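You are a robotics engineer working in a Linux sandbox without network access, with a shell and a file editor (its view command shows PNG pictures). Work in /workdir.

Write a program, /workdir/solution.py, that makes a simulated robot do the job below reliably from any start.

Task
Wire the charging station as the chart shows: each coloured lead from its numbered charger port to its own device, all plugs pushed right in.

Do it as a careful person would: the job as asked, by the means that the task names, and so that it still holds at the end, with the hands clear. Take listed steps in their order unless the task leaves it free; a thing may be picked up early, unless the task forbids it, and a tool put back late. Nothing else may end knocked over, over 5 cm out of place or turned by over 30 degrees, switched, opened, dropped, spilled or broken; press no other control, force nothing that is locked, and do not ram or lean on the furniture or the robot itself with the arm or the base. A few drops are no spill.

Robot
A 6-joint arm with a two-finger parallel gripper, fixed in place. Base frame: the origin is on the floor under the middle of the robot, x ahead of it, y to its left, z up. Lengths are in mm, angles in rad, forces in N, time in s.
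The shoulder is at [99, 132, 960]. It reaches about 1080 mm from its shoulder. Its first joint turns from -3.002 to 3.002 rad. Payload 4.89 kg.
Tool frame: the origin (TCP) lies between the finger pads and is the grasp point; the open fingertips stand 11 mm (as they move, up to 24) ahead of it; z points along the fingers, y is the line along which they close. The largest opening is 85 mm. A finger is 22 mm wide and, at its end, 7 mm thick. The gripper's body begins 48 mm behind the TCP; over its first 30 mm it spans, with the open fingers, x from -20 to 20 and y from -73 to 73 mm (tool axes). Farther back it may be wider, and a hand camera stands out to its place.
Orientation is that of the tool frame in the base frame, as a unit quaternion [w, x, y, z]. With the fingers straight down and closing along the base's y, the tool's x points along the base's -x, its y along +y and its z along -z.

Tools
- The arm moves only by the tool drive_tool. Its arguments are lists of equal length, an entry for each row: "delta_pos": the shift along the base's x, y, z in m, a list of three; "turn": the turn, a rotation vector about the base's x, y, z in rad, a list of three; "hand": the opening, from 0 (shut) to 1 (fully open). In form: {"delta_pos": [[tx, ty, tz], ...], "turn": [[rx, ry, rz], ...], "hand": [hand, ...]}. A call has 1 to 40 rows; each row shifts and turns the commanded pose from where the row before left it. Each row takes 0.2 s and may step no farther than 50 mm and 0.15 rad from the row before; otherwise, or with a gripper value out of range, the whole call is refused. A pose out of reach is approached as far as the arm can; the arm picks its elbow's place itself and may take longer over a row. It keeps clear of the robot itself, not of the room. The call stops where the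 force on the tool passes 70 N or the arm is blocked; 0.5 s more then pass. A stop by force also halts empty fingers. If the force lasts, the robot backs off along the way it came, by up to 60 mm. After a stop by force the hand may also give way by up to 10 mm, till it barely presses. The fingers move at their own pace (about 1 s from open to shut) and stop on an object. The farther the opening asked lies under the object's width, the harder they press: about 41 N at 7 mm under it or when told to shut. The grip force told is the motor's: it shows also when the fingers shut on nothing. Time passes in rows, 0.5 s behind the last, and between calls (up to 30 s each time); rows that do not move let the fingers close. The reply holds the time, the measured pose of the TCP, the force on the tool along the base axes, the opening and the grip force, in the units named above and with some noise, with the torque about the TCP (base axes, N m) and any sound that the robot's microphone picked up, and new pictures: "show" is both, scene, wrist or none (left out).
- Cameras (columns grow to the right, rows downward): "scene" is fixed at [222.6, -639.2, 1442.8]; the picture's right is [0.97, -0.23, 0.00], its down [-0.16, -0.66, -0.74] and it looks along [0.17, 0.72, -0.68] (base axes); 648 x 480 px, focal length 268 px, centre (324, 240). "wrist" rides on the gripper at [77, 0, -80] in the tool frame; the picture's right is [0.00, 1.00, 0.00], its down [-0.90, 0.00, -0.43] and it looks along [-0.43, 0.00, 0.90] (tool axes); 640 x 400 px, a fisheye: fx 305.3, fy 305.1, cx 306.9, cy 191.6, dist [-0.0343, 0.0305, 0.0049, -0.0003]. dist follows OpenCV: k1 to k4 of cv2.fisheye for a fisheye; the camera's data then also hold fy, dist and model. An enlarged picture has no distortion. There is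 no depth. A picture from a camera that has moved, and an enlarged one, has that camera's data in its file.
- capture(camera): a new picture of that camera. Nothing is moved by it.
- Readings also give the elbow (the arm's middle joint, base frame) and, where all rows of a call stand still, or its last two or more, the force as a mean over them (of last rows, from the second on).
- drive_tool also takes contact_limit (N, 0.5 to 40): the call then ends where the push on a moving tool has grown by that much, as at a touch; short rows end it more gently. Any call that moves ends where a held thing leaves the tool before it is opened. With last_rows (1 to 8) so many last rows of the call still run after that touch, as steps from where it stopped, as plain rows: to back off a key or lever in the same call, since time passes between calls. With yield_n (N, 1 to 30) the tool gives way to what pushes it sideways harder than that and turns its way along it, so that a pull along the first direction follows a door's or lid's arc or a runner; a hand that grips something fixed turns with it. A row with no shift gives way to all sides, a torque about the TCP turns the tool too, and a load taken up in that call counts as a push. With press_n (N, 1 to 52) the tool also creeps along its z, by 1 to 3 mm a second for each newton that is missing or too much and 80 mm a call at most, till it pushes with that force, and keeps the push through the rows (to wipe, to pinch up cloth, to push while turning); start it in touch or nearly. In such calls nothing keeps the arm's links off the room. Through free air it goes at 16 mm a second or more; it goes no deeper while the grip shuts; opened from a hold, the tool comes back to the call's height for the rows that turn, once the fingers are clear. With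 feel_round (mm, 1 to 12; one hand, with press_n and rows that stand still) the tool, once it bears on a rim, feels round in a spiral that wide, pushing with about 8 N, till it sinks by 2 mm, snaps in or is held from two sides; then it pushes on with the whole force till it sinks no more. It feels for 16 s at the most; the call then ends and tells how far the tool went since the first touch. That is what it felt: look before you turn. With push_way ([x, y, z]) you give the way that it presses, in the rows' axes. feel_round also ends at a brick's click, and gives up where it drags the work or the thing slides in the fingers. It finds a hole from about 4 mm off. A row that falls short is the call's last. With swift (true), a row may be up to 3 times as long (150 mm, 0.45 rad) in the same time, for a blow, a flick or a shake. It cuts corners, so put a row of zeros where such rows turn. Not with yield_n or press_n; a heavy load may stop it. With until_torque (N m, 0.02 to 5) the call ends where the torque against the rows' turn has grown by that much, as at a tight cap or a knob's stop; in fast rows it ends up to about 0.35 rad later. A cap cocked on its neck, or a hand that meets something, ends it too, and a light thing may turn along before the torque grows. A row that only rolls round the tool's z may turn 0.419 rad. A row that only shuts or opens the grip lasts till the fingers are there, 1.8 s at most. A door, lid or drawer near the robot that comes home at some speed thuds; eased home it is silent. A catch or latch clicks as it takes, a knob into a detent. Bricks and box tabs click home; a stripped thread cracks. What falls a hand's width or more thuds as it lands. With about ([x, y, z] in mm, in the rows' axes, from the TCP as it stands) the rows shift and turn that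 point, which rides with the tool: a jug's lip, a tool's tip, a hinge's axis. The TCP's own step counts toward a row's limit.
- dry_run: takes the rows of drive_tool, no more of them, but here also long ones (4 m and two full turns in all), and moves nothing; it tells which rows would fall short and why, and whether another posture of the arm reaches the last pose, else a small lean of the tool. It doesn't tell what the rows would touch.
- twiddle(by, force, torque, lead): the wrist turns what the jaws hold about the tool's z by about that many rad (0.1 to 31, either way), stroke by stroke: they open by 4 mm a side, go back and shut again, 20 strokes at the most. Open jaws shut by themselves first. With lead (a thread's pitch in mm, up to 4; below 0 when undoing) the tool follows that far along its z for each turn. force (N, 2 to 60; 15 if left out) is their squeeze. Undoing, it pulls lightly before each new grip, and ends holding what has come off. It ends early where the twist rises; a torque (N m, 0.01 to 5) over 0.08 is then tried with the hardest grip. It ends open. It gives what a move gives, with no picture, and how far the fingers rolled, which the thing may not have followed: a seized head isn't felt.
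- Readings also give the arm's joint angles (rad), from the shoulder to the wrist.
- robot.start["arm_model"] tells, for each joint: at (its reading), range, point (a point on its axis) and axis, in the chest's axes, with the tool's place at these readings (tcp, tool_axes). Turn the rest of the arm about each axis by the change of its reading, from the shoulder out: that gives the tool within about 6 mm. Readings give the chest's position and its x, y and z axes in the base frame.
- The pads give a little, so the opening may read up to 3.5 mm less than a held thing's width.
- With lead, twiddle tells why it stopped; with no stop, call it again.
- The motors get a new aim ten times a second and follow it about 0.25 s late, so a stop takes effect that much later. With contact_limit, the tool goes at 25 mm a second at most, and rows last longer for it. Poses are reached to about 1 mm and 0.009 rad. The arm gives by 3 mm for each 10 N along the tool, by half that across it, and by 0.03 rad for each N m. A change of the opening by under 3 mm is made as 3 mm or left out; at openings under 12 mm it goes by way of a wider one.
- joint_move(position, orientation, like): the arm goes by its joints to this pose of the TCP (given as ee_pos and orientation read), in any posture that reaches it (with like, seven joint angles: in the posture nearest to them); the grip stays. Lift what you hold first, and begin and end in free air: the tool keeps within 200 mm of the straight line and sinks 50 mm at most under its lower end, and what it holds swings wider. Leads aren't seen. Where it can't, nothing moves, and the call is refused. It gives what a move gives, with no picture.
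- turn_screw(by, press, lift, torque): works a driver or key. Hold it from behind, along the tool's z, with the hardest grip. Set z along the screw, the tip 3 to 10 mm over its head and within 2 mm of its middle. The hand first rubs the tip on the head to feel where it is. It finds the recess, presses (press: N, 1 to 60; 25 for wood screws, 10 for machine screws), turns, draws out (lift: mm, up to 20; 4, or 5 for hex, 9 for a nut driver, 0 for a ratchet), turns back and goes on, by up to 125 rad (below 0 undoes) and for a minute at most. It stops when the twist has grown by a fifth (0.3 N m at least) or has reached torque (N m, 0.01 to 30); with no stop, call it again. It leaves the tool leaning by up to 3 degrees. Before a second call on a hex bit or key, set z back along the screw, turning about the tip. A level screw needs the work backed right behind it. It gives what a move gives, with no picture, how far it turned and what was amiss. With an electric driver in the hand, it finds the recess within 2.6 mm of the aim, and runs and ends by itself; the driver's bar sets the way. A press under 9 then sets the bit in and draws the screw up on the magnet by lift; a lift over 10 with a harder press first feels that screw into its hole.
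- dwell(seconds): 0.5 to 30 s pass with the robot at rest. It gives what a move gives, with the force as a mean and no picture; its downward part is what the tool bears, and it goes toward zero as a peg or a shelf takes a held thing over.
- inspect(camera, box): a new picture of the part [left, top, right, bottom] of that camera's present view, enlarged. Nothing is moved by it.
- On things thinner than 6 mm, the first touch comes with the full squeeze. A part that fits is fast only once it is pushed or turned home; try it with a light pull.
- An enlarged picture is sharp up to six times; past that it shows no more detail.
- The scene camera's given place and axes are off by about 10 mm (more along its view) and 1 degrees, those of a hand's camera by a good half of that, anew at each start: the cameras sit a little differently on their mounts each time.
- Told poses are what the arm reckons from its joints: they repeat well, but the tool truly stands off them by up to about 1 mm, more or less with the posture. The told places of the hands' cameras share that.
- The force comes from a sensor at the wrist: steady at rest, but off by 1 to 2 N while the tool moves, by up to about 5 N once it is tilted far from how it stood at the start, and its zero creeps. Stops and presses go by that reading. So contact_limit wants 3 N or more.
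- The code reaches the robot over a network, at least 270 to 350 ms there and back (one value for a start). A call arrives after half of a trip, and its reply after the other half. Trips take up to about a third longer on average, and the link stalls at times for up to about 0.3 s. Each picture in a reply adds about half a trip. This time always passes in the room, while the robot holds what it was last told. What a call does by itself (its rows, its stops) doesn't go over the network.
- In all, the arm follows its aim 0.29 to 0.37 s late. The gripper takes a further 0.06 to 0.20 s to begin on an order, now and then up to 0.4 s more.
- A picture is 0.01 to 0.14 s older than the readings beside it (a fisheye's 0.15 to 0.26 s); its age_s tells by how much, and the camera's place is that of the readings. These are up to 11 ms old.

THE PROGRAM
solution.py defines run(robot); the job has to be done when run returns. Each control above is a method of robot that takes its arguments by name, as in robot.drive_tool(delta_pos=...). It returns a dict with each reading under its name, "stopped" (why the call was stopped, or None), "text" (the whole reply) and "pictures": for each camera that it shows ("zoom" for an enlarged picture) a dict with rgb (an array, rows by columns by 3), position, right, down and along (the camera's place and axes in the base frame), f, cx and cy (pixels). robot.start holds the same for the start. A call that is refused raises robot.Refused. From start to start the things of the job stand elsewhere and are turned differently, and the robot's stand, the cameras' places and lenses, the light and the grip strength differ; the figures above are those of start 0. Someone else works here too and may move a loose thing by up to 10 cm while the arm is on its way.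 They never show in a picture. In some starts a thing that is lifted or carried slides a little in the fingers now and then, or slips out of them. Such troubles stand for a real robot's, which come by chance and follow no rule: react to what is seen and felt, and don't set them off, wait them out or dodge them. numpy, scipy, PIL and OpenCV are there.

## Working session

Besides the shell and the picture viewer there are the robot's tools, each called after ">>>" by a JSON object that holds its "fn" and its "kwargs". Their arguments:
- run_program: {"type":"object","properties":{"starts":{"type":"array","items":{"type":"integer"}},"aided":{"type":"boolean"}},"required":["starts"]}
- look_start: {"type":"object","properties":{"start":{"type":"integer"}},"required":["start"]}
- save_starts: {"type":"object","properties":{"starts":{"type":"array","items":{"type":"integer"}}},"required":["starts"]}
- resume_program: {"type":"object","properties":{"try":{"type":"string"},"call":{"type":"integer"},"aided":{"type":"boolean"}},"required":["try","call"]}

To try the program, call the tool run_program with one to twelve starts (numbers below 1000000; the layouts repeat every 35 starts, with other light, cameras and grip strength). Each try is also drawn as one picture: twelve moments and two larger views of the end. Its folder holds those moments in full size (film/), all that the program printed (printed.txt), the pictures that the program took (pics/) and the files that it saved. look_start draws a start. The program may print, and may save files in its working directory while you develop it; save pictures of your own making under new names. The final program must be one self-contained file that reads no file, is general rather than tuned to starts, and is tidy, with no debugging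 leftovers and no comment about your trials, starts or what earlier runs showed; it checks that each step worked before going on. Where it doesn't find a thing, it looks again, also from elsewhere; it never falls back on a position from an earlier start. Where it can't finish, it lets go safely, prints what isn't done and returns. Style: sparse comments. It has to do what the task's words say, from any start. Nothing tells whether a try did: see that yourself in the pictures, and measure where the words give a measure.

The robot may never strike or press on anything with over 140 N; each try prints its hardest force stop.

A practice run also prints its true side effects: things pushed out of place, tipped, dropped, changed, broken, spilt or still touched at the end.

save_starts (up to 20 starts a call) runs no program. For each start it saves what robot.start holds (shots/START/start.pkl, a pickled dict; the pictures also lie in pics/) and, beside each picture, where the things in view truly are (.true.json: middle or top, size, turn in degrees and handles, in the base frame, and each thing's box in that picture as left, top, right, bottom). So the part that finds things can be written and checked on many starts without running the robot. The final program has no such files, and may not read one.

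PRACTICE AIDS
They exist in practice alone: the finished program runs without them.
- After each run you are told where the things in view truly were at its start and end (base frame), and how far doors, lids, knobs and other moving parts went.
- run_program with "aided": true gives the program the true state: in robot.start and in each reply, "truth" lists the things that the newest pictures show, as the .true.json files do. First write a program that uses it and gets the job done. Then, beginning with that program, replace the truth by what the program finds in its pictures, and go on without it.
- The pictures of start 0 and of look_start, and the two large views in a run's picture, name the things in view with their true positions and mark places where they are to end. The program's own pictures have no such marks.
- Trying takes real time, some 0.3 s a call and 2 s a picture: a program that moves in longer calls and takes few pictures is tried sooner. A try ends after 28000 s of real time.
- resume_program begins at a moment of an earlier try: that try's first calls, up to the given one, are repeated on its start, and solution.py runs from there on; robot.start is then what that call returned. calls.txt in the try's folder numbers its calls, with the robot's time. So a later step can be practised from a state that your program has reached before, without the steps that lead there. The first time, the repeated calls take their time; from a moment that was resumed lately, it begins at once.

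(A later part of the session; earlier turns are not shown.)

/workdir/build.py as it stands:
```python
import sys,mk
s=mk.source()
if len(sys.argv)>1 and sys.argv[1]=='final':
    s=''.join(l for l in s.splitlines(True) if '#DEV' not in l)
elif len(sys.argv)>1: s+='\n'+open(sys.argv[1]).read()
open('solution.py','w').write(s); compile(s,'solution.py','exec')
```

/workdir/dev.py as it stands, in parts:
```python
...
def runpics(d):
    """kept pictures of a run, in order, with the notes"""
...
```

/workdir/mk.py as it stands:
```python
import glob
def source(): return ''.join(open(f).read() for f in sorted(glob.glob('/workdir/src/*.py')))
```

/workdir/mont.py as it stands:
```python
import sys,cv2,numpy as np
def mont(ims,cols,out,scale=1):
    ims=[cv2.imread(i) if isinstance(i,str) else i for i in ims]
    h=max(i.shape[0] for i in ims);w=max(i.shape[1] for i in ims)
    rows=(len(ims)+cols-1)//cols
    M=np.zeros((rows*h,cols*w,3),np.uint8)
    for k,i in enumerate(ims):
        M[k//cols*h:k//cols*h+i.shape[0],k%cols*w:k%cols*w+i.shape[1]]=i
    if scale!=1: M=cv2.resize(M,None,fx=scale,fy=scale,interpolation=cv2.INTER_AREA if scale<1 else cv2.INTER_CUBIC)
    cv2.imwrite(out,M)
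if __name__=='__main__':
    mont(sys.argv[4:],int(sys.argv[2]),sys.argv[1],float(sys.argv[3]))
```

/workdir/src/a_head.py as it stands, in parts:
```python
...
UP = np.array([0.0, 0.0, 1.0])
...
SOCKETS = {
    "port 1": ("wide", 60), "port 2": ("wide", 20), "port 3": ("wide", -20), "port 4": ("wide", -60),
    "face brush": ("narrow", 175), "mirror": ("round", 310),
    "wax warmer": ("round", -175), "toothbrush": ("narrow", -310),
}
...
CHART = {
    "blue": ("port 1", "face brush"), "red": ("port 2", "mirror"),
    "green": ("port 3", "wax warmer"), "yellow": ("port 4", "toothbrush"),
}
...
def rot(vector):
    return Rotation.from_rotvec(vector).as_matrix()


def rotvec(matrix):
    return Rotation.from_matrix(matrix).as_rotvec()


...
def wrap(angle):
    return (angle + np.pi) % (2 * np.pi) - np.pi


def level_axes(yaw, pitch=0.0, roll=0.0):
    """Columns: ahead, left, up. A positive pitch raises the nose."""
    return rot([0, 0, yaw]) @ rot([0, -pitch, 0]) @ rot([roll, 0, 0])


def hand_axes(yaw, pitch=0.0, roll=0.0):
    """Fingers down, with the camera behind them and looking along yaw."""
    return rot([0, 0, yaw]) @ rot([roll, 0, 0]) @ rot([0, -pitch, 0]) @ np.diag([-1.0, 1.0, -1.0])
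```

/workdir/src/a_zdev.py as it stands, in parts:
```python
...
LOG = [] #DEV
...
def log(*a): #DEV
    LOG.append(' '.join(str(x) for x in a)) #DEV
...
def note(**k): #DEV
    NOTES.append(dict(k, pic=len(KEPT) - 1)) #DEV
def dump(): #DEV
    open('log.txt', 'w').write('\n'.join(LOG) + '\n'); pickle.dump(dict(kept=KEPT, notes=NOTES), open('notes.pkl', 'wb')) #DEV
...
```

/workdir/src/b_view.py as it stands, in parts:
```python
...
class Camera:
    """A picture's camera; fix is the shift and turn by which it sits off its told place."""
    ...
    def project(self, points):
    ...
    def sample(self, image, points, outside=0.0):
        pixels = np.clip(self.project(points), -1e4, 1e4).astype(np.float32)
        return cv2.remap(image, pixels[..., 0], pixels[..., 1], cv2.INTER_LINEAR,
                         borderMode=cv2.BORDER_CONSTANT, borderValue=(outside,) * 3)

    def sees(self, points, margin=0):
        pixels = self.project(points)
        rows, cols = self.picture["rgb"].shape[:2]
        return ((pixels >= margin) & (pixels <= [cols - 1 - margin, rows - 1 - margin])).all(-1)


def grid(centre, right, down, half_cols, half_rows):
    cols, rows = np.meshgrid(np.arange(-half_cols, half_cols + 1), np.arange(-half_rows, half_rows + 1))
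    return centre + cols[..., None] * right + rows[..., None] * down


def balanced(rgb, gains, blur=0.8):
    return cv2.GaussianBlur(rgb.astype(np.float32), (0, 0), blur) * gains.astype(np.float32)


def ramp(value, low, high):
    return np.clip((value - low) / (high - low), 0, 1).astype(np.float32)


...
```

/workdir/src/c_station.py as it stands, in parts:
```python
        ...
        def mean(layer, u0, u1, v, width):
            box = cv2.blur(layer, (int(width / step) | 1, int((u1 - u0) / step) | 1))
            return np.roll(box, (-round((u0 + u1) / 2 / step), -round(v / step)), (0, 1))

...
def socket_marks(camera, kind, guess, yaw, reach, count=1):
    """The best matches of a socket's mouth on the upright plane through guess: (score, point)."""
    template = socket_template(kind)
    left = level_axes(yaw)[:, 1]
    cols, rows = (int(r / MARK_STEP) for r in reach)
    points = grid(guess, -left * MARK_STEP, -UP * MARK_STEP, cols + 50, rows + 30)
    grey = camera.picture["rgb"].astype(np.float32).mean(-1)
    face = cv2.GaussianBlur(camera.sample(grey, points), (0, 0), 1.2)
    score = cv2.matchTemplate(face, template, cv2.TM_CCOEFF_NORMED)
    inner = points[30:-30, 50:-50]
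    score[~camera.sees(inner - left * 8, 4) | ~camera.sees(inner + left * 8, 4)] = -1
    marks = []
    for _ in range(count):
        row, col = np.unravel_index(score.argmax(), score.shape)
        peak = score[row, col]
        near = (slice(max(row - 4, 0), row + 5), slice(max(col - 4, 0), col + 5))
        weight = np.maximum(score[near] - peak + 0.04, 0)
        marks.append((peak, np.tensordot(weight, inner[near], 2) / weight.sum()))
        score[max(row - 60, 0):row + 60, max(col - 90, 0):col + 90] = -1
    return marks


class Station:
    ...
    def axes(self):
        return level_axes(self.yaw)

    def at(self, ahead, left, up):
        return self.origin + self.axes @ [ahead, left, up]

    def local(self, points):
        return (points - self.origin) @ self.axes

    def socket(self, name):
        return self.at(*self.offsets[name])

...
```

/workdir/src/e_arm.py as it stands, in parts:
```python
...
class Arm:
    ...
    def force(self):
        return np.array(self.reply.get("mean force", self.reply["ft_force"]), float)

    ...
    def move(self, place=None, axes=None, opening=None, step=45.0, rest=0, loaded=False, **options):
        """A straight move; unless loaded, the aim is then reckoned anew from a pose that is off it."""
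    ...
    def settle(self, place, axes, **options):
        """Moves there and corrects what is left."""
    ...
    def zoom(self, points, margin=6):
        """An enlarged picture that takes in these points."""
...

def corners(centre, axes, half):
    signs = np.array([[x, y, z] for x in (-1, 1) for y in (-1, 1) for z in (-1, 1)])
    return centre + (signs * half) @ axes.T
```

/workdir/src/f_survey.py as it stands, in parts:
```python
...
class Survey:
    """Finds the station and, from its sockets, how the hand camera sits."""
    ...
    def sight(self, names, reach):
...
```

View /workdir/v/a.png

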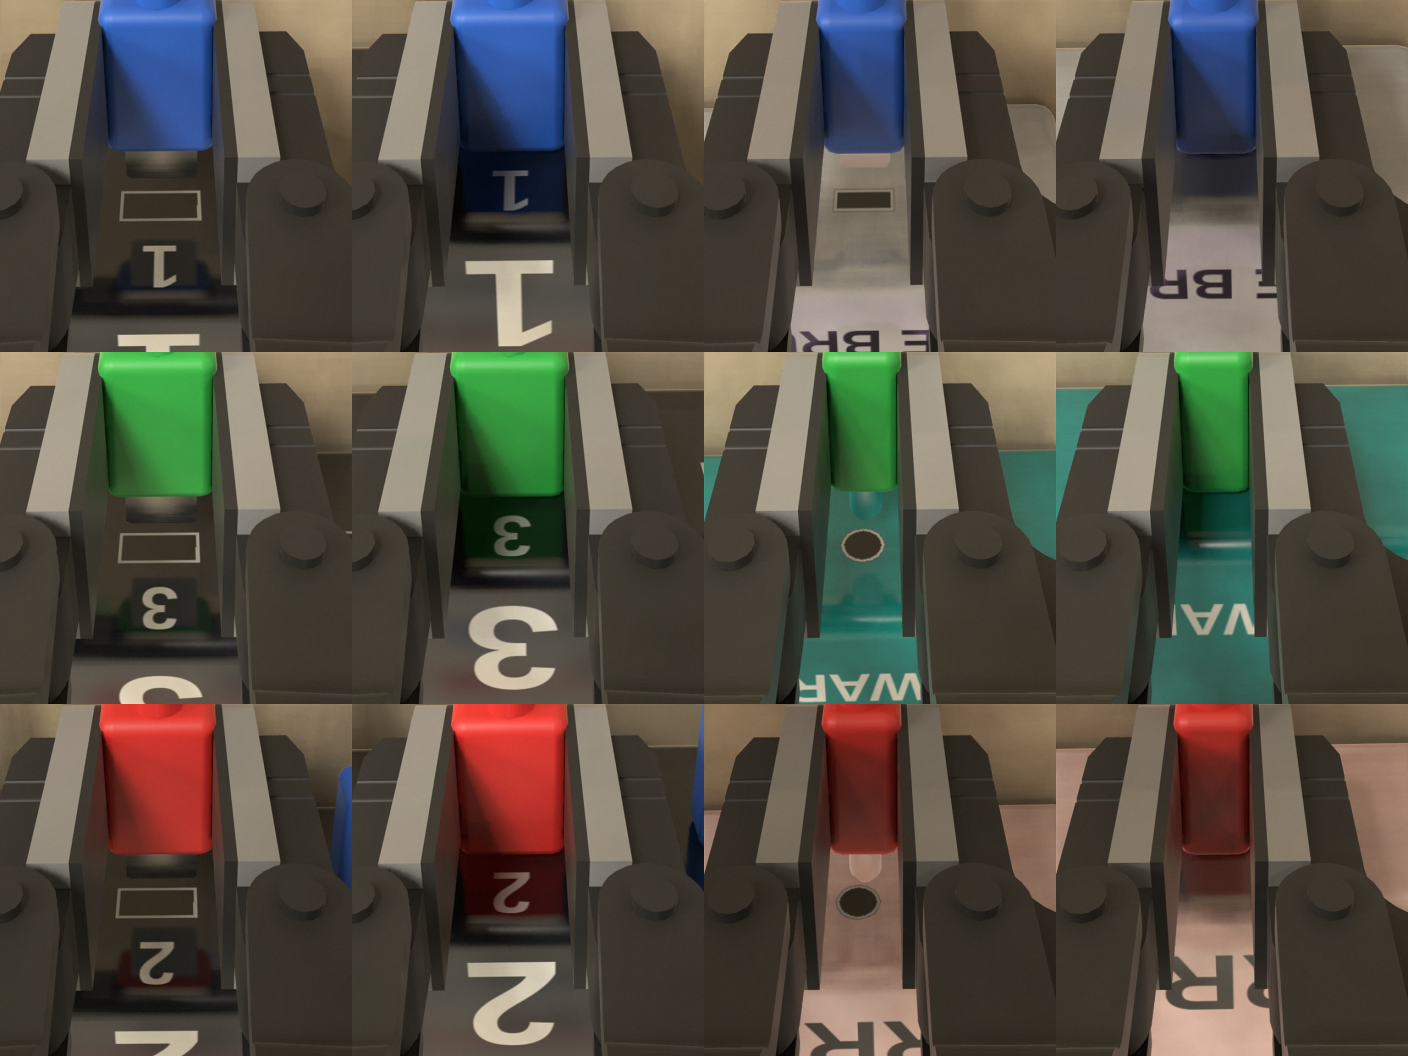

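```bash
cd /workdir && python3 - <<'E'
import re
s=open('src/e_arm.py').read()
i=s.index('def corners'); c=s[i:]
open('src/e_arm.py','w').write(s[:i])
h=open('src/a_head.py').read()
open('src/a_head.py','w').write(h+c+'''def unit(vector):
    return vector / np.linalg.norm(vector)


''')
E
cat > src/d_plugs.py <<'E'
# ---------------------------------------------------------------- the plugs

COLOURS = list(CHART)
BODY = {"wide": (28.0, 18.0, 11.0), "narrow": (28.0, 14.0, 11.0), "round": (28.0, 12.0, 12.0)}
TIP = {"wide": 9.0, "narrow": 6.0, "round": 10.0}
ROUNDING = 2.2
SLEEVE = ((0.0, 4.0), (10.0, 2.8))
CABLE_RADIUS = 2.0


def colour_masks(image):
    """How much each pixel looks like each lead, in the order of COLOURS."""
    red, green, blue = np.moveaxis(image + 5, -1, 0)
    masks = {
        "blue": ramp(blue / red, 1.15, 1.75) * ramp(blue / green, 1.0, 1.25),
        "red": ramp(red / green, 1.5, 2.5) * ramp(blue / green, 0.5, 0.65),
        "green": ramp(green / red, 1.1, 1.7) * ramp(green / blue, 1.3, 1.6),
        "yellow": ramp(-blue / green, -0.6, -0.36) * ramp(-red / green, -1.65, -1.45) * ramp(red / green, 0.85, 1.0),
    }
    return np.dstack([masks[colour] for colour in COLOURS]) * ramp(image.max(-1), 25, 40)[..., None]


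class Plug:
    """centre is the body's middle; axes has the columns toward the tip, left and up."""

    def __init__(self, colour, kind, centre, axes):
        self.colour, self.kind, self.centre, self.axes = colour, kind, centre, axes
        self.size = np.array(BODY[kind])

    @property
    def yaw(self):
        return np.arctan2(self.axes[1, 0], self.axes[0, 0])

    def moved(self, centre, axes):
        return Plug(self.colour, self.kind, centre, axes)

    def outline_gap(self, camera, pixels):
        """How far these pixels lie outside the plug's outline, in mm."""
        turn = np.linspace(0, 2 * np.pi, 16, endpoint=False)
        ring = np.column_stack([np.cos(turn), np.sin(turn)])
        ray = self.centre - camera.place
        across = unit(np.cross(ray, self.axes[:, 0]))
        ball = ROUNDING * ring @ [across, np.cross(unit(ray), across)]
        body = corners(self.centre, self.axes, self.size / 2 - ROUNDING)[:, None] + ball

        def tube(*rings):
            return np.array([self.centre - self.axes[:, 0] * (self.size[0] / 2 + back)
                             + radius * ring @ self.axes[:, 1:].T for back, radius in rings])

        parts = body, tube(*SLEEVE), tube((8, CABLE_RADIUS), (20, CABLE_RADIUS))
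        gaps = [hull_gap(camera.project(part.reshape(-1, 3)), pixels) for part in parts]
        return np.min(gaps, axis=0) * (ray @ camera.axes[:, 2]) / camera.picture["f"]


def hull_gap(points, pixels):
    hull = points[cv2.convexHull(points.astype(np.float32), returnPoints=False).ravel()]
    edges = np.roll(hull, -1, 0) - hull
    offsets = pixels[:, None] - hull
    along = np.clip((offsets * edges).sum(-1) / ((edges ** 2).sum(-1) + 1e-9), 0, 1)
    distance = np.linalg.norm(offsets - along[..., None] * edges, axis=-1).min(1)
    inside = (edges[:, 0] * offsets[..., 1] - edges[:, 1] * offsets[..., 0] >= -1e-6).all(1)
    return np.where(inside, -distance, distance)


class Sight:
    """A picture with the leads' colours picked out."""

    def __init__(self, camera, gains):
        self.camera = camera
        self.image = balanced(camera.picture["rgb"], gains)
        self.masks = colour_masks(self.image)

    def outline(self, plug, slack):
        """Pixels on the edge of the plug's colour near its expected outline, but not where a lead hides it."""
        index = COLOURS.index(plug.colour)
        camera = self.camera
        scale = camera.picture["f"] / np.linalg.norm(plug.centre - camera.place)
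        own = (self.masks[..., index] > 0.5).astype(np.uint8)
        others = (np.delete(self.masks, index, -1).max(-1) > 0.5).astype(np.uint8)
        hidden = cv2.dilate(others, np.ones((2 * int(scale) + 1,) * 2, np.uint8))
        hidden[:2] = hidden[-2:] = hidden[:, :2] = hidden[:, -2:] = 1
        rims = [rim[:, 0] for rim in cv2.findContours(own, cv2.RETR_LIST, cv2.CHAIN_APPROX_NONE)[0]
                if len(rim) > 12 * scale]
        if not rims:
            return np.zeros((0, 2))
        pixels = np.concatenate(rims)[::max(int(scale / 2), 1)]
        pixels = pixels[hidden[pixels[:, 1], pixels[:, 0]] == 0].astype(float)
        tip, tail = camera.project([plug.centre, plug.centre - plug.axes[:, 0] * (plug.size[0] / 2 + 15)])
        pixels = pixels[(pixels - tail) @ (tip - tail) > 0]
        return pixels[np.abs(plug.outline_gap(camera, pixels)) < slack] if len(pixels) else pixels


def fit_plug(plug, sights, spread, slacks=(4.0, 1.5)):
    """Shifts and turns the plug, each way by about spread (own axes), till its outline suits the sights.

    Gives the fitted plug and the length of outline that agrees, as a share of the whole."""
    spread = np.array(spread, float)
    free = spread > 0

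    def posed(x):
        change = np.zeros(6)
        change[free] = x * spread[free]
        return plug.moved(plug.centre + plug.axes @ change[:3], plug.axes @ rot(change[3:]))

    def gaps(x):
        return np.concatenate([posed(x).outline_gap(sight.camera, rim) for sight, rim in zip(sights, rims)])

    x = np.zeros(free.sum())
    for slack in slacks:
        rims = [sight.outline(posed(x), slack) for sight in sights]
        if min(map(len, rims)) < 30:
            return plug, 0.0
        x = least_squares(lambda x: np.r_[gaps(x) / (slack / 5), x], x, loss="cauchy", diff_step=None,
                          max_nfev=25, xtol=1e-4, ftol=1e-4).x
    return posed(x), float((np.abs(gaps(x)) < 0.5).mean())


E
cat > t5.py <<'E'
import mk; exec(mk.source())
from dev import runpics
import time
data=[]
for st in (0,9,16,23):
    P,N=runpics(f'runs/008_start{st}'); sv=N[0]
    for a,b in zip(N,N[1:]):
        if a['kind']!='top': continue
        t=a['truth']; col,kind,_=a['name'].split()
        ax=level_axes(np.radians(t['yaw']+90)); c=np.array(t['centre'])+ax[:,0]*(5-TIP[kind]/2); c[2]=740+BODY[kind][2]/2
        sights=[Sight(Camera(P[n['pic']],sv['fix']),sv['gains']) for n in (a,b)]
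        pl=Plug(col,kind,c,ax); t0=time.time()
        f,q=fit_plug(pl,sights,[5,5,5,.1,.1,.2])
        print(st,a['name'],((f.centre-c)@ax).round(2),np.degrees(rotvec(ax.T@f.axes)).round(1),round(q,2),'z rel table',(f.centre[2]-sv['origin'][2]-f.size[2]/2).round(2),round(time.time()-t0,2))
        data.append((f,sights))
import pickle
# shape fit
def setshape(y):
    global ROUNDING,SLEEVE,CABLE_RADIUS
    BODY['wide']=(y[0],y[1],y[2]);BODY['narrow']=(y[3],y[4],y[5]);BODY['round']=(y[6],y[7],y[8])
    ROUNDING=y[9];SLEEVE=((0,y[10]),(y[11],y[12]));CABLE_RADIUS=y[13]
y0=np.array([28,18,11,28,14,11,28,12,12,2.2,4,10,2.8,2.])
rims=[[s.outline(f,1.0) for s in ss] for f,ss in data]
def res(z):
    setshape(z[:14]); out=[]
    for (f,ss),rr,x in zip(data,rims,z[14:].reshape(-1,4)):
        g=f.moved(f.centre+x[:3],level_axes(f.yaw+x[3]/20))
        out+= [g.outline_gap(s.camera,r) for s,r in zip(ss,rr)]
    return np.concatenate(out)/0.1
n=len(data); sp=np.zeros((sum(len(r) for rr in rims for r in rr),14+4*n)); sp[:,:14]=1; k=0
for i,rr in enumerate(rims):
    m=sum(map(len,rr)); sp[k:k+m,14+4*i:18+4*i]=1; k+=m
r=least_squares(res,np.r_[y0,np.zeros(4*n)],loss='soft_l1',jac_sparsity=sp,max_nfev=20)
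print(r.x[:14].round(2),np.std(r.fun)*.1)
E
python3 t5.py
```

```text
0 yellow narrow plug [ 0.07 -1.38 -2.74] [ 0.2 -0.3 -0.2] 1.0 z rel table -1.25 0.76
0 green round plug [ 0.53 -1.71 -3.13] [ 1.1 -7.8 -0.1] 0.98 z rel table -1.64 0.86
0 blue wide plug [ 0.71 -1.83 -3.42] [  0.8 -10.9  -0.2] 0.95 z rel table -1.94 1.05
0 red round plug [ 1.25 -1.45 -2.97] [ 1.4 -9.5  0.4] 0.97 z rel table -1.49 0.83
9 yellow narrow plug [-2.05 -0.89 -1.34] [ 0.7 -5.4 -0. ] 0.96 z rel table -0.35 0.69
9 green round plug [ 0.5   0.06 -3.49] [ 0.2 -9.3 -0.9] 0.98 z rel table -2.5 0.74
9 blue wide plug [-0.37 -0.37 -3.41] [  1.9 -11.5   0.3] 0.96 z rel table -2.42 0.42
9 red round plug [ 0.43  0.74 -3.09] [-0.8 -5.8 -0.9] 0.98 z rel table -2.1 0.45
16 yellow narrow plug [-1.6   0.16 -1.77] [ 1.1 -3.3 -0.1] 0.98 z rel table -0.74 0.42
16 green round plug [-0.86 -0.26 -2.58] [  0.5 -10.4  -0.4] 0.96 z rel table -1.56 0.36
16 blue wide plug [-0.04  0.42 -3.72] [ 0.6 -8.4  0.1] 0.96 z rel table -2.69 0.38
23 yellow narrow plug [-0.63 -1.18 -1.52] [ 0.4  0.7 -0.4] 1.0 z rel table -1.32 0.26
23 green round plug [-0.39 -0.9  -2.04] [ 1.  -3.9  0.2] 0.98 z rel table -1.83 0.59
23 blue wide plug [-1.05 -0.87 -2.13] [ 2.2 -7.4  0. ] 0.96 z rel table -1.93 0.47
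23 red round plug [-0.22 -1.19 -1.38] [ 1.  -3.3  0.3] 0.97 z rel table -1.18 0.37
[27.36 17.56 11.22 27.71 13.79 10.64 27.31 11.59 12.3   2.33  4.04 10.25  2.71  1.92] 0.10899287192040595
```

```bash
cd /workdir && cat > t6.py <<'E'
import mk; exec(mk.source())
from dev import runpics
from mont import mont
ims=[]
for st,name in ((0,'blue wide plug'),(9,'green round plug'),(16,'yellow narrow plug')):
    P,N=runpics(f'runs/008_start{st}'); sv=N[0]
    for a,b in zip(N,N[1:]):
        if a['kind']!='top' or a['name']!=name: continue
        t=a['truth']; col,kind,_=a['name'].split()
        ax=level_axes(np.radians(t['yaw']+90)); c=np.array(t['centre'])+ax[:,0]*(5-TIP[kind]/2); c[2]=sv['origin'][2]+BODY[kind][2]/2
        sights=[Sight(Camera(P[n['pic']],sv['fix']),sv['gains']) for n in (a,b)]
        f,q=fit_plug(Plug(col,kind,c,ax),sights,[5,5,5,0,0,.2])
        s=sights[1]; m=s.camera.project(f.centre-f.axes[:,0]*4).astype(int)
        xs,ys=np.meshgrid(np.arange(m[0]-110,m[0]+110,1/2.2),np.arange(m[1]-190,m[1]+190,1/2.2))
        im=cv2.remap(s.camera.picture['rgb'],xs.astype('f'),ys.astype('f'),cv2.INTER_CUBIC)
        g=f.outline_gap(s.camera,np.stack([xs,ys],-1).reshape(-1,2)).reshape(xs.shape)
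        im[(np.abs(g)<0.03)&((xs+ys)%8<4)]=(255,0,255)
        ims.append(im[...,::-1].copy()); print(f.centre[2]-c[2])
mont(ims,3,'v/a.png')
E
python3 t6.py
```

```text
-0.8829369400747282
-1.6766691042078037
-0.4561302257081934
```

View /workdir/v/a.png

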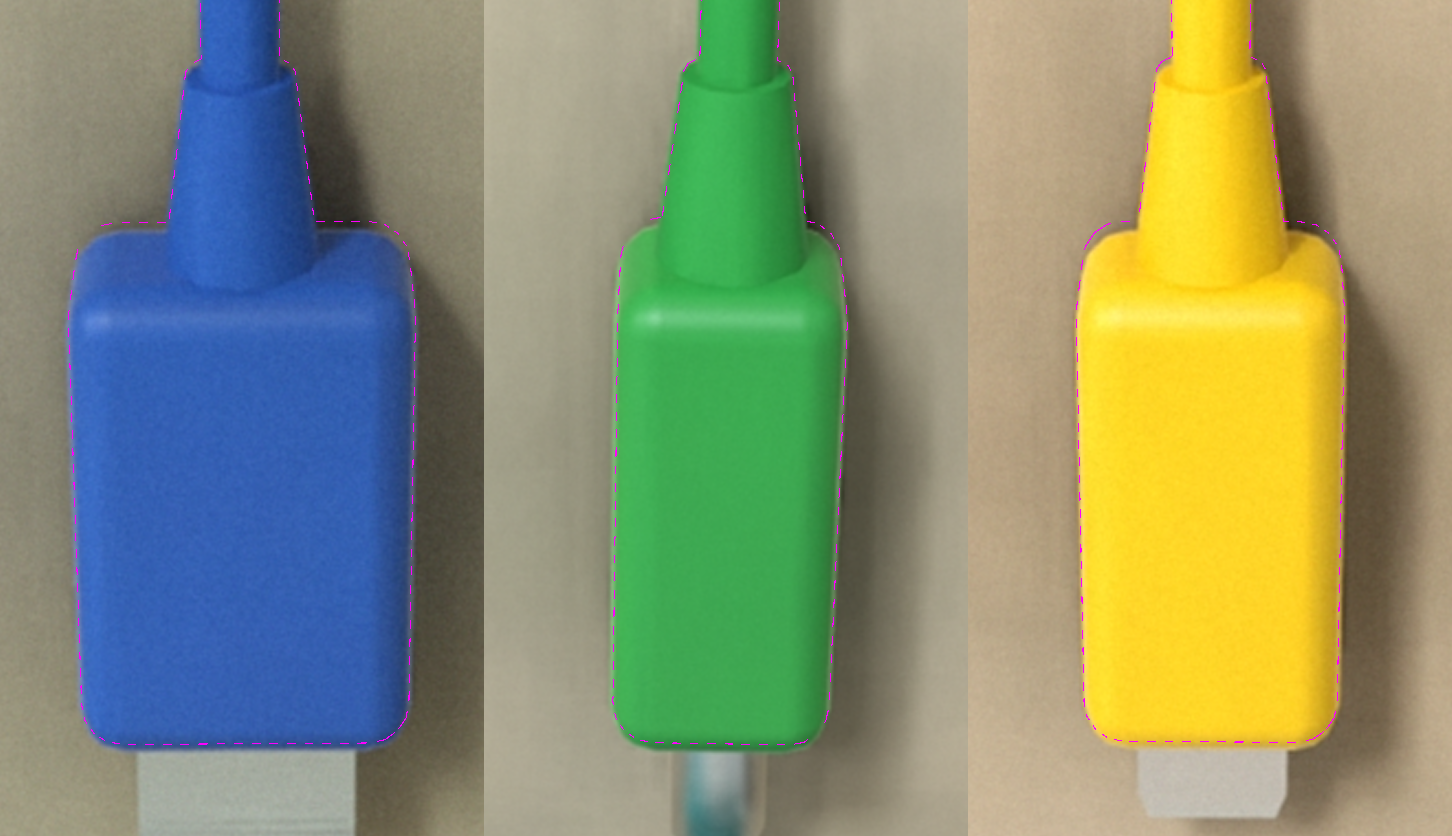

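```bash
cd /workdir && python3 - <<'E'
s=open('src/d_plugs.py').read()
s=s.replace("ROUNDING = 2.2\n","ROUNDING = 2.3\nPALE_RIM = 0.2\n")
s=s.replace('''        return np.min(gaps, axis=0) * (ray @ camera.axes[:, 2]) / camera.picture["f"]
''','''        return (np.min(gaps, axis=0) + 0.4) * (ray @ camera.axes[:, 2]) / camera.picture["f"] + PALE_RIM
''')
i=s.index('def fit_plug')
s=s[:i]+'''def fit_plug(plug, sight, spread, slacks=(4.0, 1.5)):
    """Shifts and turns the plug, each way by about spread (own axes), till its outline suits the sight.

    Gives the fitted plug and the share of the edge near it that agrees."""
    spread = np.array(spread, float)
    free = spread > 0

    def posed(x):
        change = np.zeros(6)
        change[free] = x * spread[free]
        return plug.moved(plug.centre + plug.axes @ change[:3], plug.axes @ rot(change[3:]))

    x = np.zeros(free.sum())
    for slack in slacks:
        rim = sight.outline(posed(x), slack)
        if len(rim) < 30:
            return plug, 0.0
        x = least_squares(lambda x: np.r_[posed(x).outline_gap(sight.camera, rim) / (slack / 5), x], x,
                          loss="cauchy", max_nfev=20, xtol=1e-3, ftol=1e-3).x
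    plug = posed(x)
    gaps = plug.outline_gap(sight.camera, sight.outline(plug, 3.0))
    return plug, float(np.exp(-(gaps / 0.8) ** 2).mean())


def plug_template(angle, half_width, half=30):
    right, down = np.meshgrid(*[np.arange(-half, half + 1)] * 2)
    x, y = down * np.cos(angle) + right * np.sin(angle), np.abs(right * np.cos(angle) - down * np.sin(angle))
    zones = ((1.0, (-13, 13), (-1, half_width - 1)), (0.5, (-24, -14), (-1, 2.2)),
             (-0.7, (-14, 14), (half_width + 2.5, half_width + 6.5)), (-0.3, (-26, -19), (6, 10)),
             (-0.7, (17, 25), (-1, half_width - 2)))
    template = np.zeros(x.shape, np.float32)
    for weight, (x0, x1), (y0, y1) in zones:
        zone = (x > x0) & (x < x1) & (y > y0) & (y < y1)
        template += weight * zone / zone.sum()
    return template


TEMPLATES = [(angle, plug_template(angle, half_width))
             for angle in np.radians(np.arange(-180, 180, 10)) for half_width in (6.5, 9.5)]


class Layout:
    """The leads as they lie, on a grid of 1 mm just above the table: rows run ahead, columns to the left."""

    def __init__(self, sights, middle, yaw, half_ahead, half_left):
        self.sights, self.yaw = sights, yaw
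        self.table = middle[2]
        ahead, left, _ = level_axes(yaw).T
        self.points = grid(middle + UP * 6, left, ahead, half_left, half_ahead)
        self.masks = np.max([sight.camera.sample(sight.masks, self.points) for sight in sights], axis=0)

    def plug_spots(self, colour):
        """Places and headings of shapes like a plug's, the best first."""
        index = COLOURS.index(colour)
        own = np.pad(self.masks[..., index], 50)
        others = np.pad(np.delete(self.masks, index, -1).max(-1), 50)
        disc = cv2.getStructuringElement(cv2.MORPH_ELLIPSE, (11, 11)).astype(np.float32)
        density = cv2.filter2D(own, -1, disc / disc.sum())
        spots = []
        for _ in range(16):
            row, col = np.unravel_index(density.argmax(), density.shape)
            if density[row, col] < 0.62:
                break
            density[row - 12:row + 13, col - 12:col + 13] = 0
            patch = (slice(row - 44, row + 45), slice(col - 44, col + 45))
            scores = np.array([cv2.matchTemplate(own[patch], template, cv2.TM_CCORR)
                               + 0.7 * cv2.matchTemplate(others[patch], np.maximum(template, 0), cv2.TM_CCORR)
                               for _, template in TEMPLATES])
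            best, down, right = np.unravel_index(scores.argmax(), scores.shape)
            cell = np.clip([row + down - 64, col + right - 64], 0, np.array(self.points.shape[:2]) - 1)
            spots.append((scores.max(), self.points[tuple(cell)], self.yaw + TEMPLATES[best][0]))
        kept = []
        for score, point, yaw in sorted(spots, key=lambda spot: -spot[0]):
            if score > 0.85 and all(np.linalg.norm(point - other) > 13 for _, other, _ in kept):
                kept.append((score, point, yaw))
        return kept

    def plugs(self, colour, rolls=(0.0,)):
        """The plugs of this colour that lie here, each with how well it fits."""
        found = []
        for _, point, yaw in self.plug_spots(colour):
            sight = max(self.sights, key=lambda s: unit(point - s.camera.place) @ s.camera.axes[:, 2])
            fits = []
            for kind in (SOCKETS[name][0] for name in CHART[colour]):
                for roll in rolls[:1 if kind == "round" else None]:
                    height = BODY[kind][1 if roll else 2] / 2
                    plug = Plug(colour, kind, np.r_[point[:2], self.table + height], level_axes(yaw, 0, roll))
                    fits.append(fit_plug(plug, sight, [5, 0, 5, 0, 0.2, 0] if roll else [5, 5, 0, 0, 0, 0.2]))
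            plug, quality = max(fits, key=lambda fit: fit[1])
            log('spot', colour, round(float(_), 2), plug.kind, (S @ plug.centre).round(1), round(np.degrees(plug.yaw)), [round(q, 2) for p, q in fits]) #DEV
            if quality > 0.4 and all(np.linalg.norm(plug.centre - other.centre) > 10 for other, _ in found):
                found.append((plug, quality))
        return found


'''
s=s.replace('''        return pixels[np.abs(plug.outline_gap(camera, pixels)) < slack] if len(pixels) else pixels''','''        return pixels[np.abs(plug.outline_gap(camera, pixels)) < slack]''')
open('src/d_plugs.py','w').write(s)
E
cat > t7.py <<'E'
import mk; exec(mk.source())
from dev import runpics
from mont import mont
import time
ims=[]
for st in (0,9,16,23):
    P,N=runpics(f'runs/008_start{st}'); sv=N[0]; stn=Station(sv['origin'],sv['yaw'])
    t0=time.time()
    sights=[Sight(Camera(P[n['pic']],sv['fix']),sv['gains']) for n in N if n['kind']=='overzoom']
    L=Layout(sights,stn.at(-200,0,0),stn.yaw,200,520); T=N[1]['truth']
    LOG.clear()
    for c in COLOURS:
        for p,q in L.plugs(c):
            t=T.get(f'{c} {p.kind} plug'); ax=level_axes(np.radians(t['yaw']+90)); cc=np.array(t['centre'])+ax[:,0]*(5-TIP[p.kind]/2)
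            LOG.append(f'      err {((p.centre-cc)@ax).round(1)} {np.degrees(wrap(p.yaw-np.radians(t["yaw"]+90))):.1f}')
    print(st,round(time.time()-t0,1)); print('\n'.join(LOG))
    ims.append((L.masks@np.array([[255,80,0],[0,0,255],[0,200,0],[0,255,255]])).clip(0,255).astype(np.uint8)[::-1,::-1])
    LOG.clear()
    for n in N:
        if n['kind']=='pre':
            t=n['truth']; s=Sight(Camera(P[n['pic']],sv['fix']),sv['gains'])
            Layout([s],np.r_[t['centre'][:2],sv['origin'][2]],0,70,70).plugs(n['name'].split()[0],(0,np.pi/2))
    print('\n'.join(LOG))
mont(ims,2,'v/a.png',0.7)
E
python3 t7.py
```

```text
0 3.0
spot blue 1.49 narrow [692.1 441.  744. ] -52 [0.89, 0.89]
spot blue 1.49 wide [676.2 321.3 744. ] -55 [0.0, 0.0]
      err [-0.6 -0.8 -1. ] 0.5
spot red 1.48 wide [646.4 608.3 744. ] -45 [0.0, 0.0]
spot red 1.46 wide [633.3 488.3 744. ] -45 [0.0, 0.0]
spot green 1.49 wide [742.2 383.9 744. ] -46 [0.79, 0.58]
spot green 1.48 wide [740.2 263.3 744. ] -45 [0.0, 0.0]
      err [-0.7 -0.8 -1. ] 0.9
spot yellow 1.49 wide [668.1 180.3 744. ] -45 [0.0, 0.0]
spot yellow 1.49 wide [660.   61.3 744. ] -45 [0.0, 0.0]
spot yellow 1.5 narrow [661.2  58.5 744. ] -48 [0.7, 0.55, 0.96, 0.6]
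spot green 1.49 round [738.4 262.7 744.5] -47 [0.61, 0.82, 0.98]
spot blue 1.48 wide [675.9 321.1 744. ] -53 [0.98, 0.56, 0.69, 0.57]
spot red 1.5 round [645.9 606.5 744.5] -51 [0.61, 0.81, 0.97]
9 3.4
spot blue 1.49 narrow [731.1 377.5 744.5] -37 [0.66, 0.82]
spot blue 1.49 wide [749.1 258.9 744.5] -45 [0.0, 0.0]
      err [-2.  -0.1 -0.5] -0.4
spot red 1.49 round [696.3 559.7 745. ] -17 [0.56, 0.71]
spot red 1.46 wide [751.4 452.9 744.5] -18 [0.84, 0.61]
      err [-0.   0.4 -1. ] -0.2
      err [-1.2  0.8 -0.5] -0.8
spot green 1.48 wide [775.7 193.8 744.5] -55 [0.0, 0.0]
spot green 1.48 wide [795.6 311.7 744.5] -48 [0.84, 0.71]
      err [-1.2  0.5 -0.5] 0.5
spot yellow 1.49 wide [714.5 151.1 744.5] -75 [0.0, 0.0]
spot yellow 1.45 wide [682.9  31.2 744.5] -75 [0.0, 0.0]
spot yellow 1.49 narrow [682.9  29.9 744.5] -74 [0.71, 0.56, 0.96, 0.61]
spot green 1.5 round [775.4 194.4 745. ] -51 [0.62, 0.81, 0.98]
spot blue 1.5 wide [748.4 259.  744.5] -42 [0.98, 0.55, 0.69, 0.56]
spot red 1.49 round [696.1 559.8 745. ] -18 [0.62, 0.82, 0.98]
16 3.3
spot blue 1.48 wide [683.8 452.5 744.5] -56 [0.79, 0.66]
spot blue 1.48 wide [724.6 589.7 744.5] -45 [0.0, 0.0]
      err [-2.   0.4 -0.5] -0.3
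spot red 1.49 wide [691.6 640.7 744.5] -35 [0.0, 0.0]
spot red 1.47 wide [717.4 515.7 744.5] -35 [0.0, 0.0]
spot green 1.47 wide [708.9 425.7 744.5] -58 [0.82, 0.58]
spot green 1.45 wide [678.2 308.8 744.5] -65 [0.0, 0.0]
      err [-2.4  0.3 -0.5] -0.3
spot yellow 1.48 wide [629.3 389.8 744.5] -55 [0.0, 0.0]
spot yellow 1.46 wide [619.1 270.8 744.5] -45 [0.0, 0.0]
spot yellow 1.1 wide [410.2 313.1 744.5] -115 [0.0, 0.0]
spot yellow 1.08 wide [403.2 329.1 744.5] 75 [0.0, 0.0]
spot yellow 1.5 narrow [618.6 270.2 744.5] -50 [0.67, 0.55, 0.95, 0.6]
spot green 1.5 round [677.7 309.5 745. ] -58 [0.62, 0.82, 0.98]
spot blue 1.48 wide [684.9 452.3 744.5] -56 [0.98, 0.56, 0.68, 0.73]
23 4.3
spot blue 1.49 wide [627.2 392.5 745.3] -35 [0.0, 0.0]
spot blue 1.48 wide [640.8 272.9 745.3] -38 [0.82, 0.64]
      err [-1.1 -0.6  0.3] -0.2
spot red 1.49 wide [546.1 357.8 745.3] -85 [0.0, 0.0]
spot red 1.44 wide [617.5 455.5 745.3] -75 [0.0, 0.0]
spot green 1.49 wide [627.  207.9 745.3] -56 [0.82, 0.57]
spot green 1.47 round [562.4 106.3 745.8] -50 [0.62, 0.72]
      err [-1.4 -0.2  0.3] -0.3
      err [-1.1 -0.5 -0.2] -0.3
spot yellow 1.5 wide [522.6  71.3 745.3] -73 [0.56, 0.55]
spot yellow 1.48 narrow [472.6 -32.7 745.3] -73 [0.55, 0.65]
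spot yellow 1.21 narrow [404.7 130.1 745.3] -81 [0.41, 0.47]
spot yellow 1.02 wide [308.3 140.7 745.3] 18 [0.38, 0.36]
      err [-1.6 -0.8  0.3] 0.9
      err [-1.7  0.   0.3] 0.0
      err [-138.1  111.8    0.3] -8.5
spot yellow 1.5 narrow [472.4 -34.  745.3] -73 [0.71, 0.55, 0.95, 0.61]
spot green 1.5 round [562.7 105.9 745.8] -50 [0.62, 0.82, 0.98]
spot blue 1.5 wide [640.5 272.6 745.3] -38 [0.98, 0.55, 0.66, 0.56]
spot red 1.5 round [616.1 455.1 745.8] -81 [0.63, 0.82, 0.98]
```

View /workdir/v/a.png

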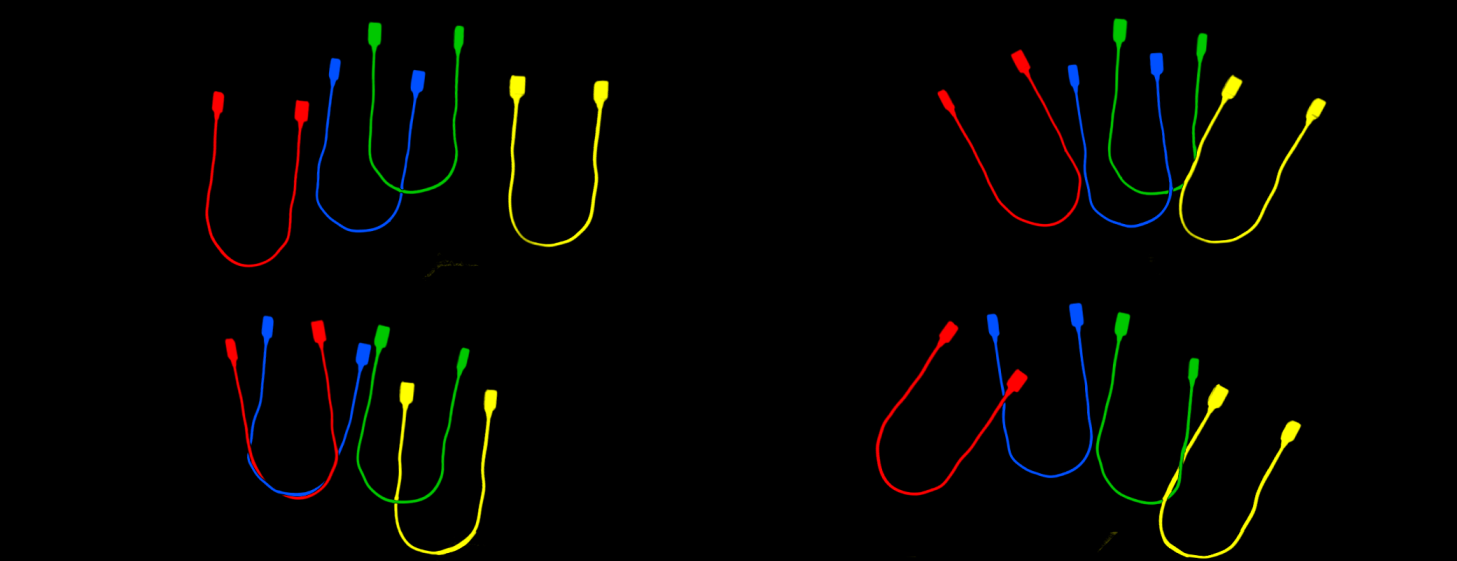

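```bash
cd /workdir && python3 - <<'E'
s=open('src/d_plugs.py').read()
s=s.replace("ramp(-blue / green, -0.6, -0.36)","ramp(-blue / green, -0.52, -0.32)")
s=s.replace("sight = max(self.sights, key=lambda s: unit(point - s.camera.place) @ s.camera.axes[:, 2])","sight = max(self.sights, key=lambda sight: sight.camera.margin(point))")
open('src/d_plugs.py','w').write(s)
s=open('src/b_view.py').read()
i=s.index('    def sees'); j=s.index('def grid')
s=s[:i]+'''    def margin(self, points):
        """How many pixels inside the picture's border these points lie."""
        pixels = self.project(points)
        size = np.array(self.picture["rgb"].shape[1::-1]) - 1
        return np.minimum(pixels, size - pixels).min(-1)


'''+s[j:]
open('src/b_view.py','w').write(s)
s=open('src/c_station.py').read()
s=s.replace("score[~camera.sees(inner - left * 8, 4) | ~camera.sees(inner + left * 8, 4)] = -1","score[np.minimum(camera.margin(inner - left * 8), camera.margin(inner + left * 8)) < 4] = -1")
open('src/c_station.py','w').write(s)
E
python3 t7.py | grep -v err | grep -v '0.9[5-9]'
cat > exp2.py <<'E'
def run(robot):
    try:
        arm=Arm(robot); sv=Survey(arm); sv.run(); st=sv.station
        note(kind='survey',fix=arm.fix,origin=st.origin,yaw=st.yaw,gains=sv.gains,offsets=st.offsets,mount=arm.mount)
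        arm.move(st.at(-200,0,330),hand_axes(st.yaw,-0.05),rest=1)
        sights=[Sight(arm.zoom(corners(st.at(-150,side*200,0),st.axes,[160,230,0])),sv.gains) for side in(-1,1)]
        L=Layout(sights,st.at(-200,0,0),st.yaw,200,520)
        for col,kind,sock in (('green','wide','port 3'),('green','round','wax warmer'),('yellow','narrow','toothbrush')):
            p=[p for p,q in L.plugs(col) if p.kind==kind][0]
            ax=hand_axes(p.yaw); w=p.size[1]
            arm.move(p.centre+UP*70,ax,rest=1,opening=w+12)
            s=Sight(arm.zoom(corners(p.centre,p.axes,[45,40,0])),sv.gains)
            p,q=fit_plug(p,s,[5,5,0,0,0,.2]); ax=hand_axes(p.yaw)
            g=p.centre-p.axes[:,0]*3; g[2]=st.origin[2]+23.5
            arm.settle(g+UP*7,ax)
            arm.move(g-UP*4,step=1.5,contact_limit=4); touch=arm.place[2]
            print(kind,'touch',touch,arm.force.round(1),st.origin[2].round(1))
            g[2]=touch+1.5
            arm.settle(g,ax); arm.move(opening=0,rest=2)
            p.centre[2]=touch-23.5+p.size[2]/2
            hc=(p.centre-arm.place)@arm.axes; hc[1]=0; ha=np.diag([-1.,1,-1])
            def held(): return p.moved(arm.place+arm.axes@hc,arm.axes@ha)
            def shot(tag):
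                cam=arm.zoom(corners(held().centre-held().axes[:,0]*2,held().axes,[34,18,0])); r=robot.capture(camera='wrist')
                note(kind='held',tag=tag,centre=held().centre,axes=held().axes,colour=col,pk=kind,place=arm.place,tool=arm.axes,truth=[t for t in r['truth'] if t['name']==f'{col} {kind} plug'])
            shot('ref')
            arm.move(arm.place+UP*60)
            def pose(gap,dv=0,dz=0,pitch=0,yaw=0,roll=0):
                A=level_axes(st.yaw+yaw,pitch,roll); tip=st.socket(sock)+st.axes@[TIP[kind]-gap,dv,dz]
                c=tip-A[:,0]*(TIP[kind]+14); T=A@ha.T
                return c-T@hc,T
            def gap(): h=held(); return -st.local(h.centre+h.axes[:,0]*14)[0]
            a,T=pose(25); arm.move(a+UP*35,T); arm.settle(a,T); shot('pre')
            d=np.radians
            tests=[{},dict(dv=2),dict(dv=-3),dict(dz=2),dict(dz=-2),dict(dz=3),dict(dz=-3),dict(dv=4,feel=1),dict(dz=4,feel=1),dict(dz=-4,feel=1),dict(yaw=d(5)),dict(pitch=d(6)),dict(pitch=d(-6)),dict(roll=d(35 if kind=='round' else 6)),{}]
            for t in tests:
                t=dict(t); feel=t.pop('feel',0)
                arm.settle(*pose(TIP[kind]+4,**t))
                if feel:
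                    arm.move(*pose(TIP[kind]+1,**t)); arm.move(rest=3,press_n=24,feel_round=6,push_way=st.axes[:,0].tolist())
                    log(arm.reply['text'])
                    arm.aim=arm.place,arm.axes
                else: arm.move(*pose(-9,**t),step=2,contact_limit=25)
                h=held(); tp=st.local(h.centre+h.axes[:,0]*14)-st.offsets[sock]
                msg=f'{kind} {({k:round(float(v),2) for k,v in t.items()})} feel={feel} gap {gap():.1f} at {tp.round(1)} F {(arm.force@st.axes).round(0)} w {arm.width} {arm.reply["stopped"]}'
                if t=={}:
                    F=[]
                    for k in range(6):
                        arm.move(arm.aim[0]-st.axes[:,0]*1.2,rest=2,loaded=True); F.append((round(float(gap()),1),round(float(arm.force@st.axes[:,0]),1)))
                    msg+=str(F)
                log('RESULT',msg)
                arm.move(arm.place-st.axes[:,0]*18,step=4,rest=1)
            arm.settle(a,T); shot('post')
            arm.settle(*pose(TIP[kind]+4)); arm.move(*pose(-9),step=2,contact_limit=25); shot('in')
            arm.move(opening=w+8,rest=2); arm.move(arm.place+UP*60,rest=1)
            h=Plug(col,kind,st.socket(sock)-st.axes[:,0]*14,st.axes)
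            arm.zoom(corners(h.centre,h.axes,[34,18,0])); note(kind='seated',colour=col,pk=kind,sock=sock)
            arm.move(arm.place+UP*60)
    finally: dump()
E
python3 build.py exp2.py
```

```text
0 3.4
spot blue 1.49 narrow [692.  440.7 744. ] -53 [0.7, 0.84]
spot blue 1.49 wide [674.6 321.9 744. ] -53 [0.8, 0.61]
spot red 1.48 round [644.7 607.2 744.5] -51 [0.61, 0.79]
spot red 1.46 wide [631.9 487.8 744. ] -51 [0.82, 0.64]
spot green 1.49 wide [742.2 383.9 744. ] -46 [0.79, 0.58]
spot green 1.48 round [737.3 263.3 744.5] -49 [0.6, 0.73]
spot yellow 1.47 wide [666.1 179.7 744. ] -48 [0.69, 0.65]
spot yellow 1.46 narrow [659.4  60.2 744. ] -48 [0.68, 0.73]
spot yellow 1.49 narrow [661.1  58.5 744. ] -48 [0.5, 0.47, 0.91, 0.55]
9 3.6
spot blue 1.49 narrow [731.3 377.6 744.5] -37 [0.67, 0.82]
spot blue 1.49 wide [747.2 259.2 744.5] -43 [0.67, 0.63]
spot red 1.49 round [696.3 559.7 745. ] -17 [0.56, 0.71]
spot red 1.46 wide [751.4 452.9 744.5] -18 [0.84, 0.61]
spot green 1.48 round [774.2 194.8 745. ] -51 [0.52, 0.67]
spot green 1.48 wide [795.9 311.5 744.5] -49 [0.82, 0.7]
spot yellow 1.45 narrow [680.9  32.3 744.5] -74 [0.62, 0.65]
spot yellow 1.44 wide [712.9 152.7 744.5] -74 [0.61, 0.6]
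16 4.3
spot blue 1.48 wide [683.6 452.5 744.5] -56 [0.83, 0.72]
spot blue 1.48 narrow [722.8 589.1 744.5] -50 [0.68, 0.75]
spot red 1.49 round [690.8 639.8 745. ] -36 [0.57, 0.68]
spot red 1.47 wide [716.1 515.8 744.5] -35 [0.77, 0.63]
spot green 1.47 wide [708.9 425.6 744.5] -59 [0.76, 0.58]
spot green 1.45 round [676.7 310.  745. ] -59 [0.57, 0.72]
spot yellow 1.47 narrow [617.4 270.5 744.5] -51 [0.58, 0.73]
spot yellow 1.45 wide [628.2 390.3 744.5] -50 [0.78, 0.59]
spot yellow 1.05 wide [411.7 313.1 744.5] -110 [0.48, 0.42]
spot yellow 1.03 narrow [400.8 328.9 744.5] 77 [0.39, 0.41]
23 3.8
spot blue 1.49 narrow [626.1 392.1 745.3] -38 [0.68, 0.78]
spot blue 1.48 wide [641.  273.1 745.3] -38 [0.83, 0.63]
spot red 1.49 wide [546.5 358.5 745.3] -81 [0.79, 0.58]
spot red 1.44 round [616.5 455.6 745.8] -80 [0.65, 0.85]
spot green 1.49 wide [627.  207.9 745.3] -56 [0.82, 0.57]
spot green 1.47 round [562.4 106.3 745.8] -50 [0.62, 0.72]
spot yellow 1.5 wide [522.6  71.7 745.3] -74 [0.65, 0.63]
spot yellow 1.46 narrow [472.4 -32.1 745.3] -72 [0.64, 0.74]
spot yellow 1.18 wide [404.1 132.  745.3] -77 [0.57, 0.46]
```

>>> {"fn": "run_program", "kwargs": {"starts": [0], "aided": true}}

```text
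start 0: the program crashed; ended at 395 s after 217 calls; force stops 0; side effects: none; picture: runs/009_start0/film.png
truly, at the start (base frame, mm): red lead middle [753.0, 42.0, 743.0]; red wide plug middle [793.0, -101.0, 745.0], turned -141.0 degrees; red round plug middle [886.0, -26.0, 746.0], turned -141.0 degrees; blue lead middle [672.0, -104.0, 743.0]; blue wide plug middle [706.0, -249.0, 745.0], turned -143.0 degrees; blue narrow plug middle [801.0, -176.0, 745.0], turned -143.0 degrees; yellow lead middle [464.0, -283.0, 743.0]; yellow wide plug middle [599.0, -345.0, 745.0], turned -138.0 degrees; yellow narrow plug middle [509.0, -424.0, 745.0], turned -138.0 degrees; green lead middle [660.0, -195.0, 743.0]; green wide plug middle [797.0, -253.0, 745.0], turned -137.0 degrees; green round plug middle [709.0, -335.0, 746.0], turned -137.0 degrees
truly, at the end (base frame, mm): red lead middle [753.0, 42.0, 743.0]; red wide plug middle [793.0, -101.0, 745.0], turned -141.0 degrees; red round plug middle [886.0, -26.0, 746.0], turned -141.0 degrees; blue lead middle [672.0, -104.0, 743.0]; blue wide plug middle [706.0, -249.0, 745.0], turned -143.0 degrees; blue narrow plug middle [801.0, -176.0, 745.0], turned -143.0 degrees; yellow lead middle [464.0, -283.0, 743.0]; yellow wide plug middle [599.0, -345.0, 745.0], turned -138.0 degrees; yellow narrow plug middle [509.0, -424.0, 745.0], turned -138.0 degrees; green lead middle [666.0, -234.0, 748.0]; green wide plug middle [817.0, -280.0, 768.0], turned -135.0 degrees; green round plug middle [696.0, -387.0, 746.0], turned -143.0 degrees; electric toothbrush middle [679.0, -552.0, 890.0], turned -135.0 degrees; wiring chart middle [1005.0, -452.0, 905.0], turned -135.0 degrees; face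 brush middle [1022.0, -210.0, 819.0], turned -135.0 degrees
wide touch 763.1 [-0.5 -0.5  1.2] 738.2
round touch 763.6 [-0.1 -0.4  0.9] 738.2
Traceback (most recent call last):
  File "solution.py", line 653, in run
    p=[p for p,q in L.plugs(col) if p.kind==kind][0]
      ~~~~~~~~~~~~~~~~~~~~~~~~~~~~~~~~~~~~~~~~~~~^^^
IndexError: list index out of range
```

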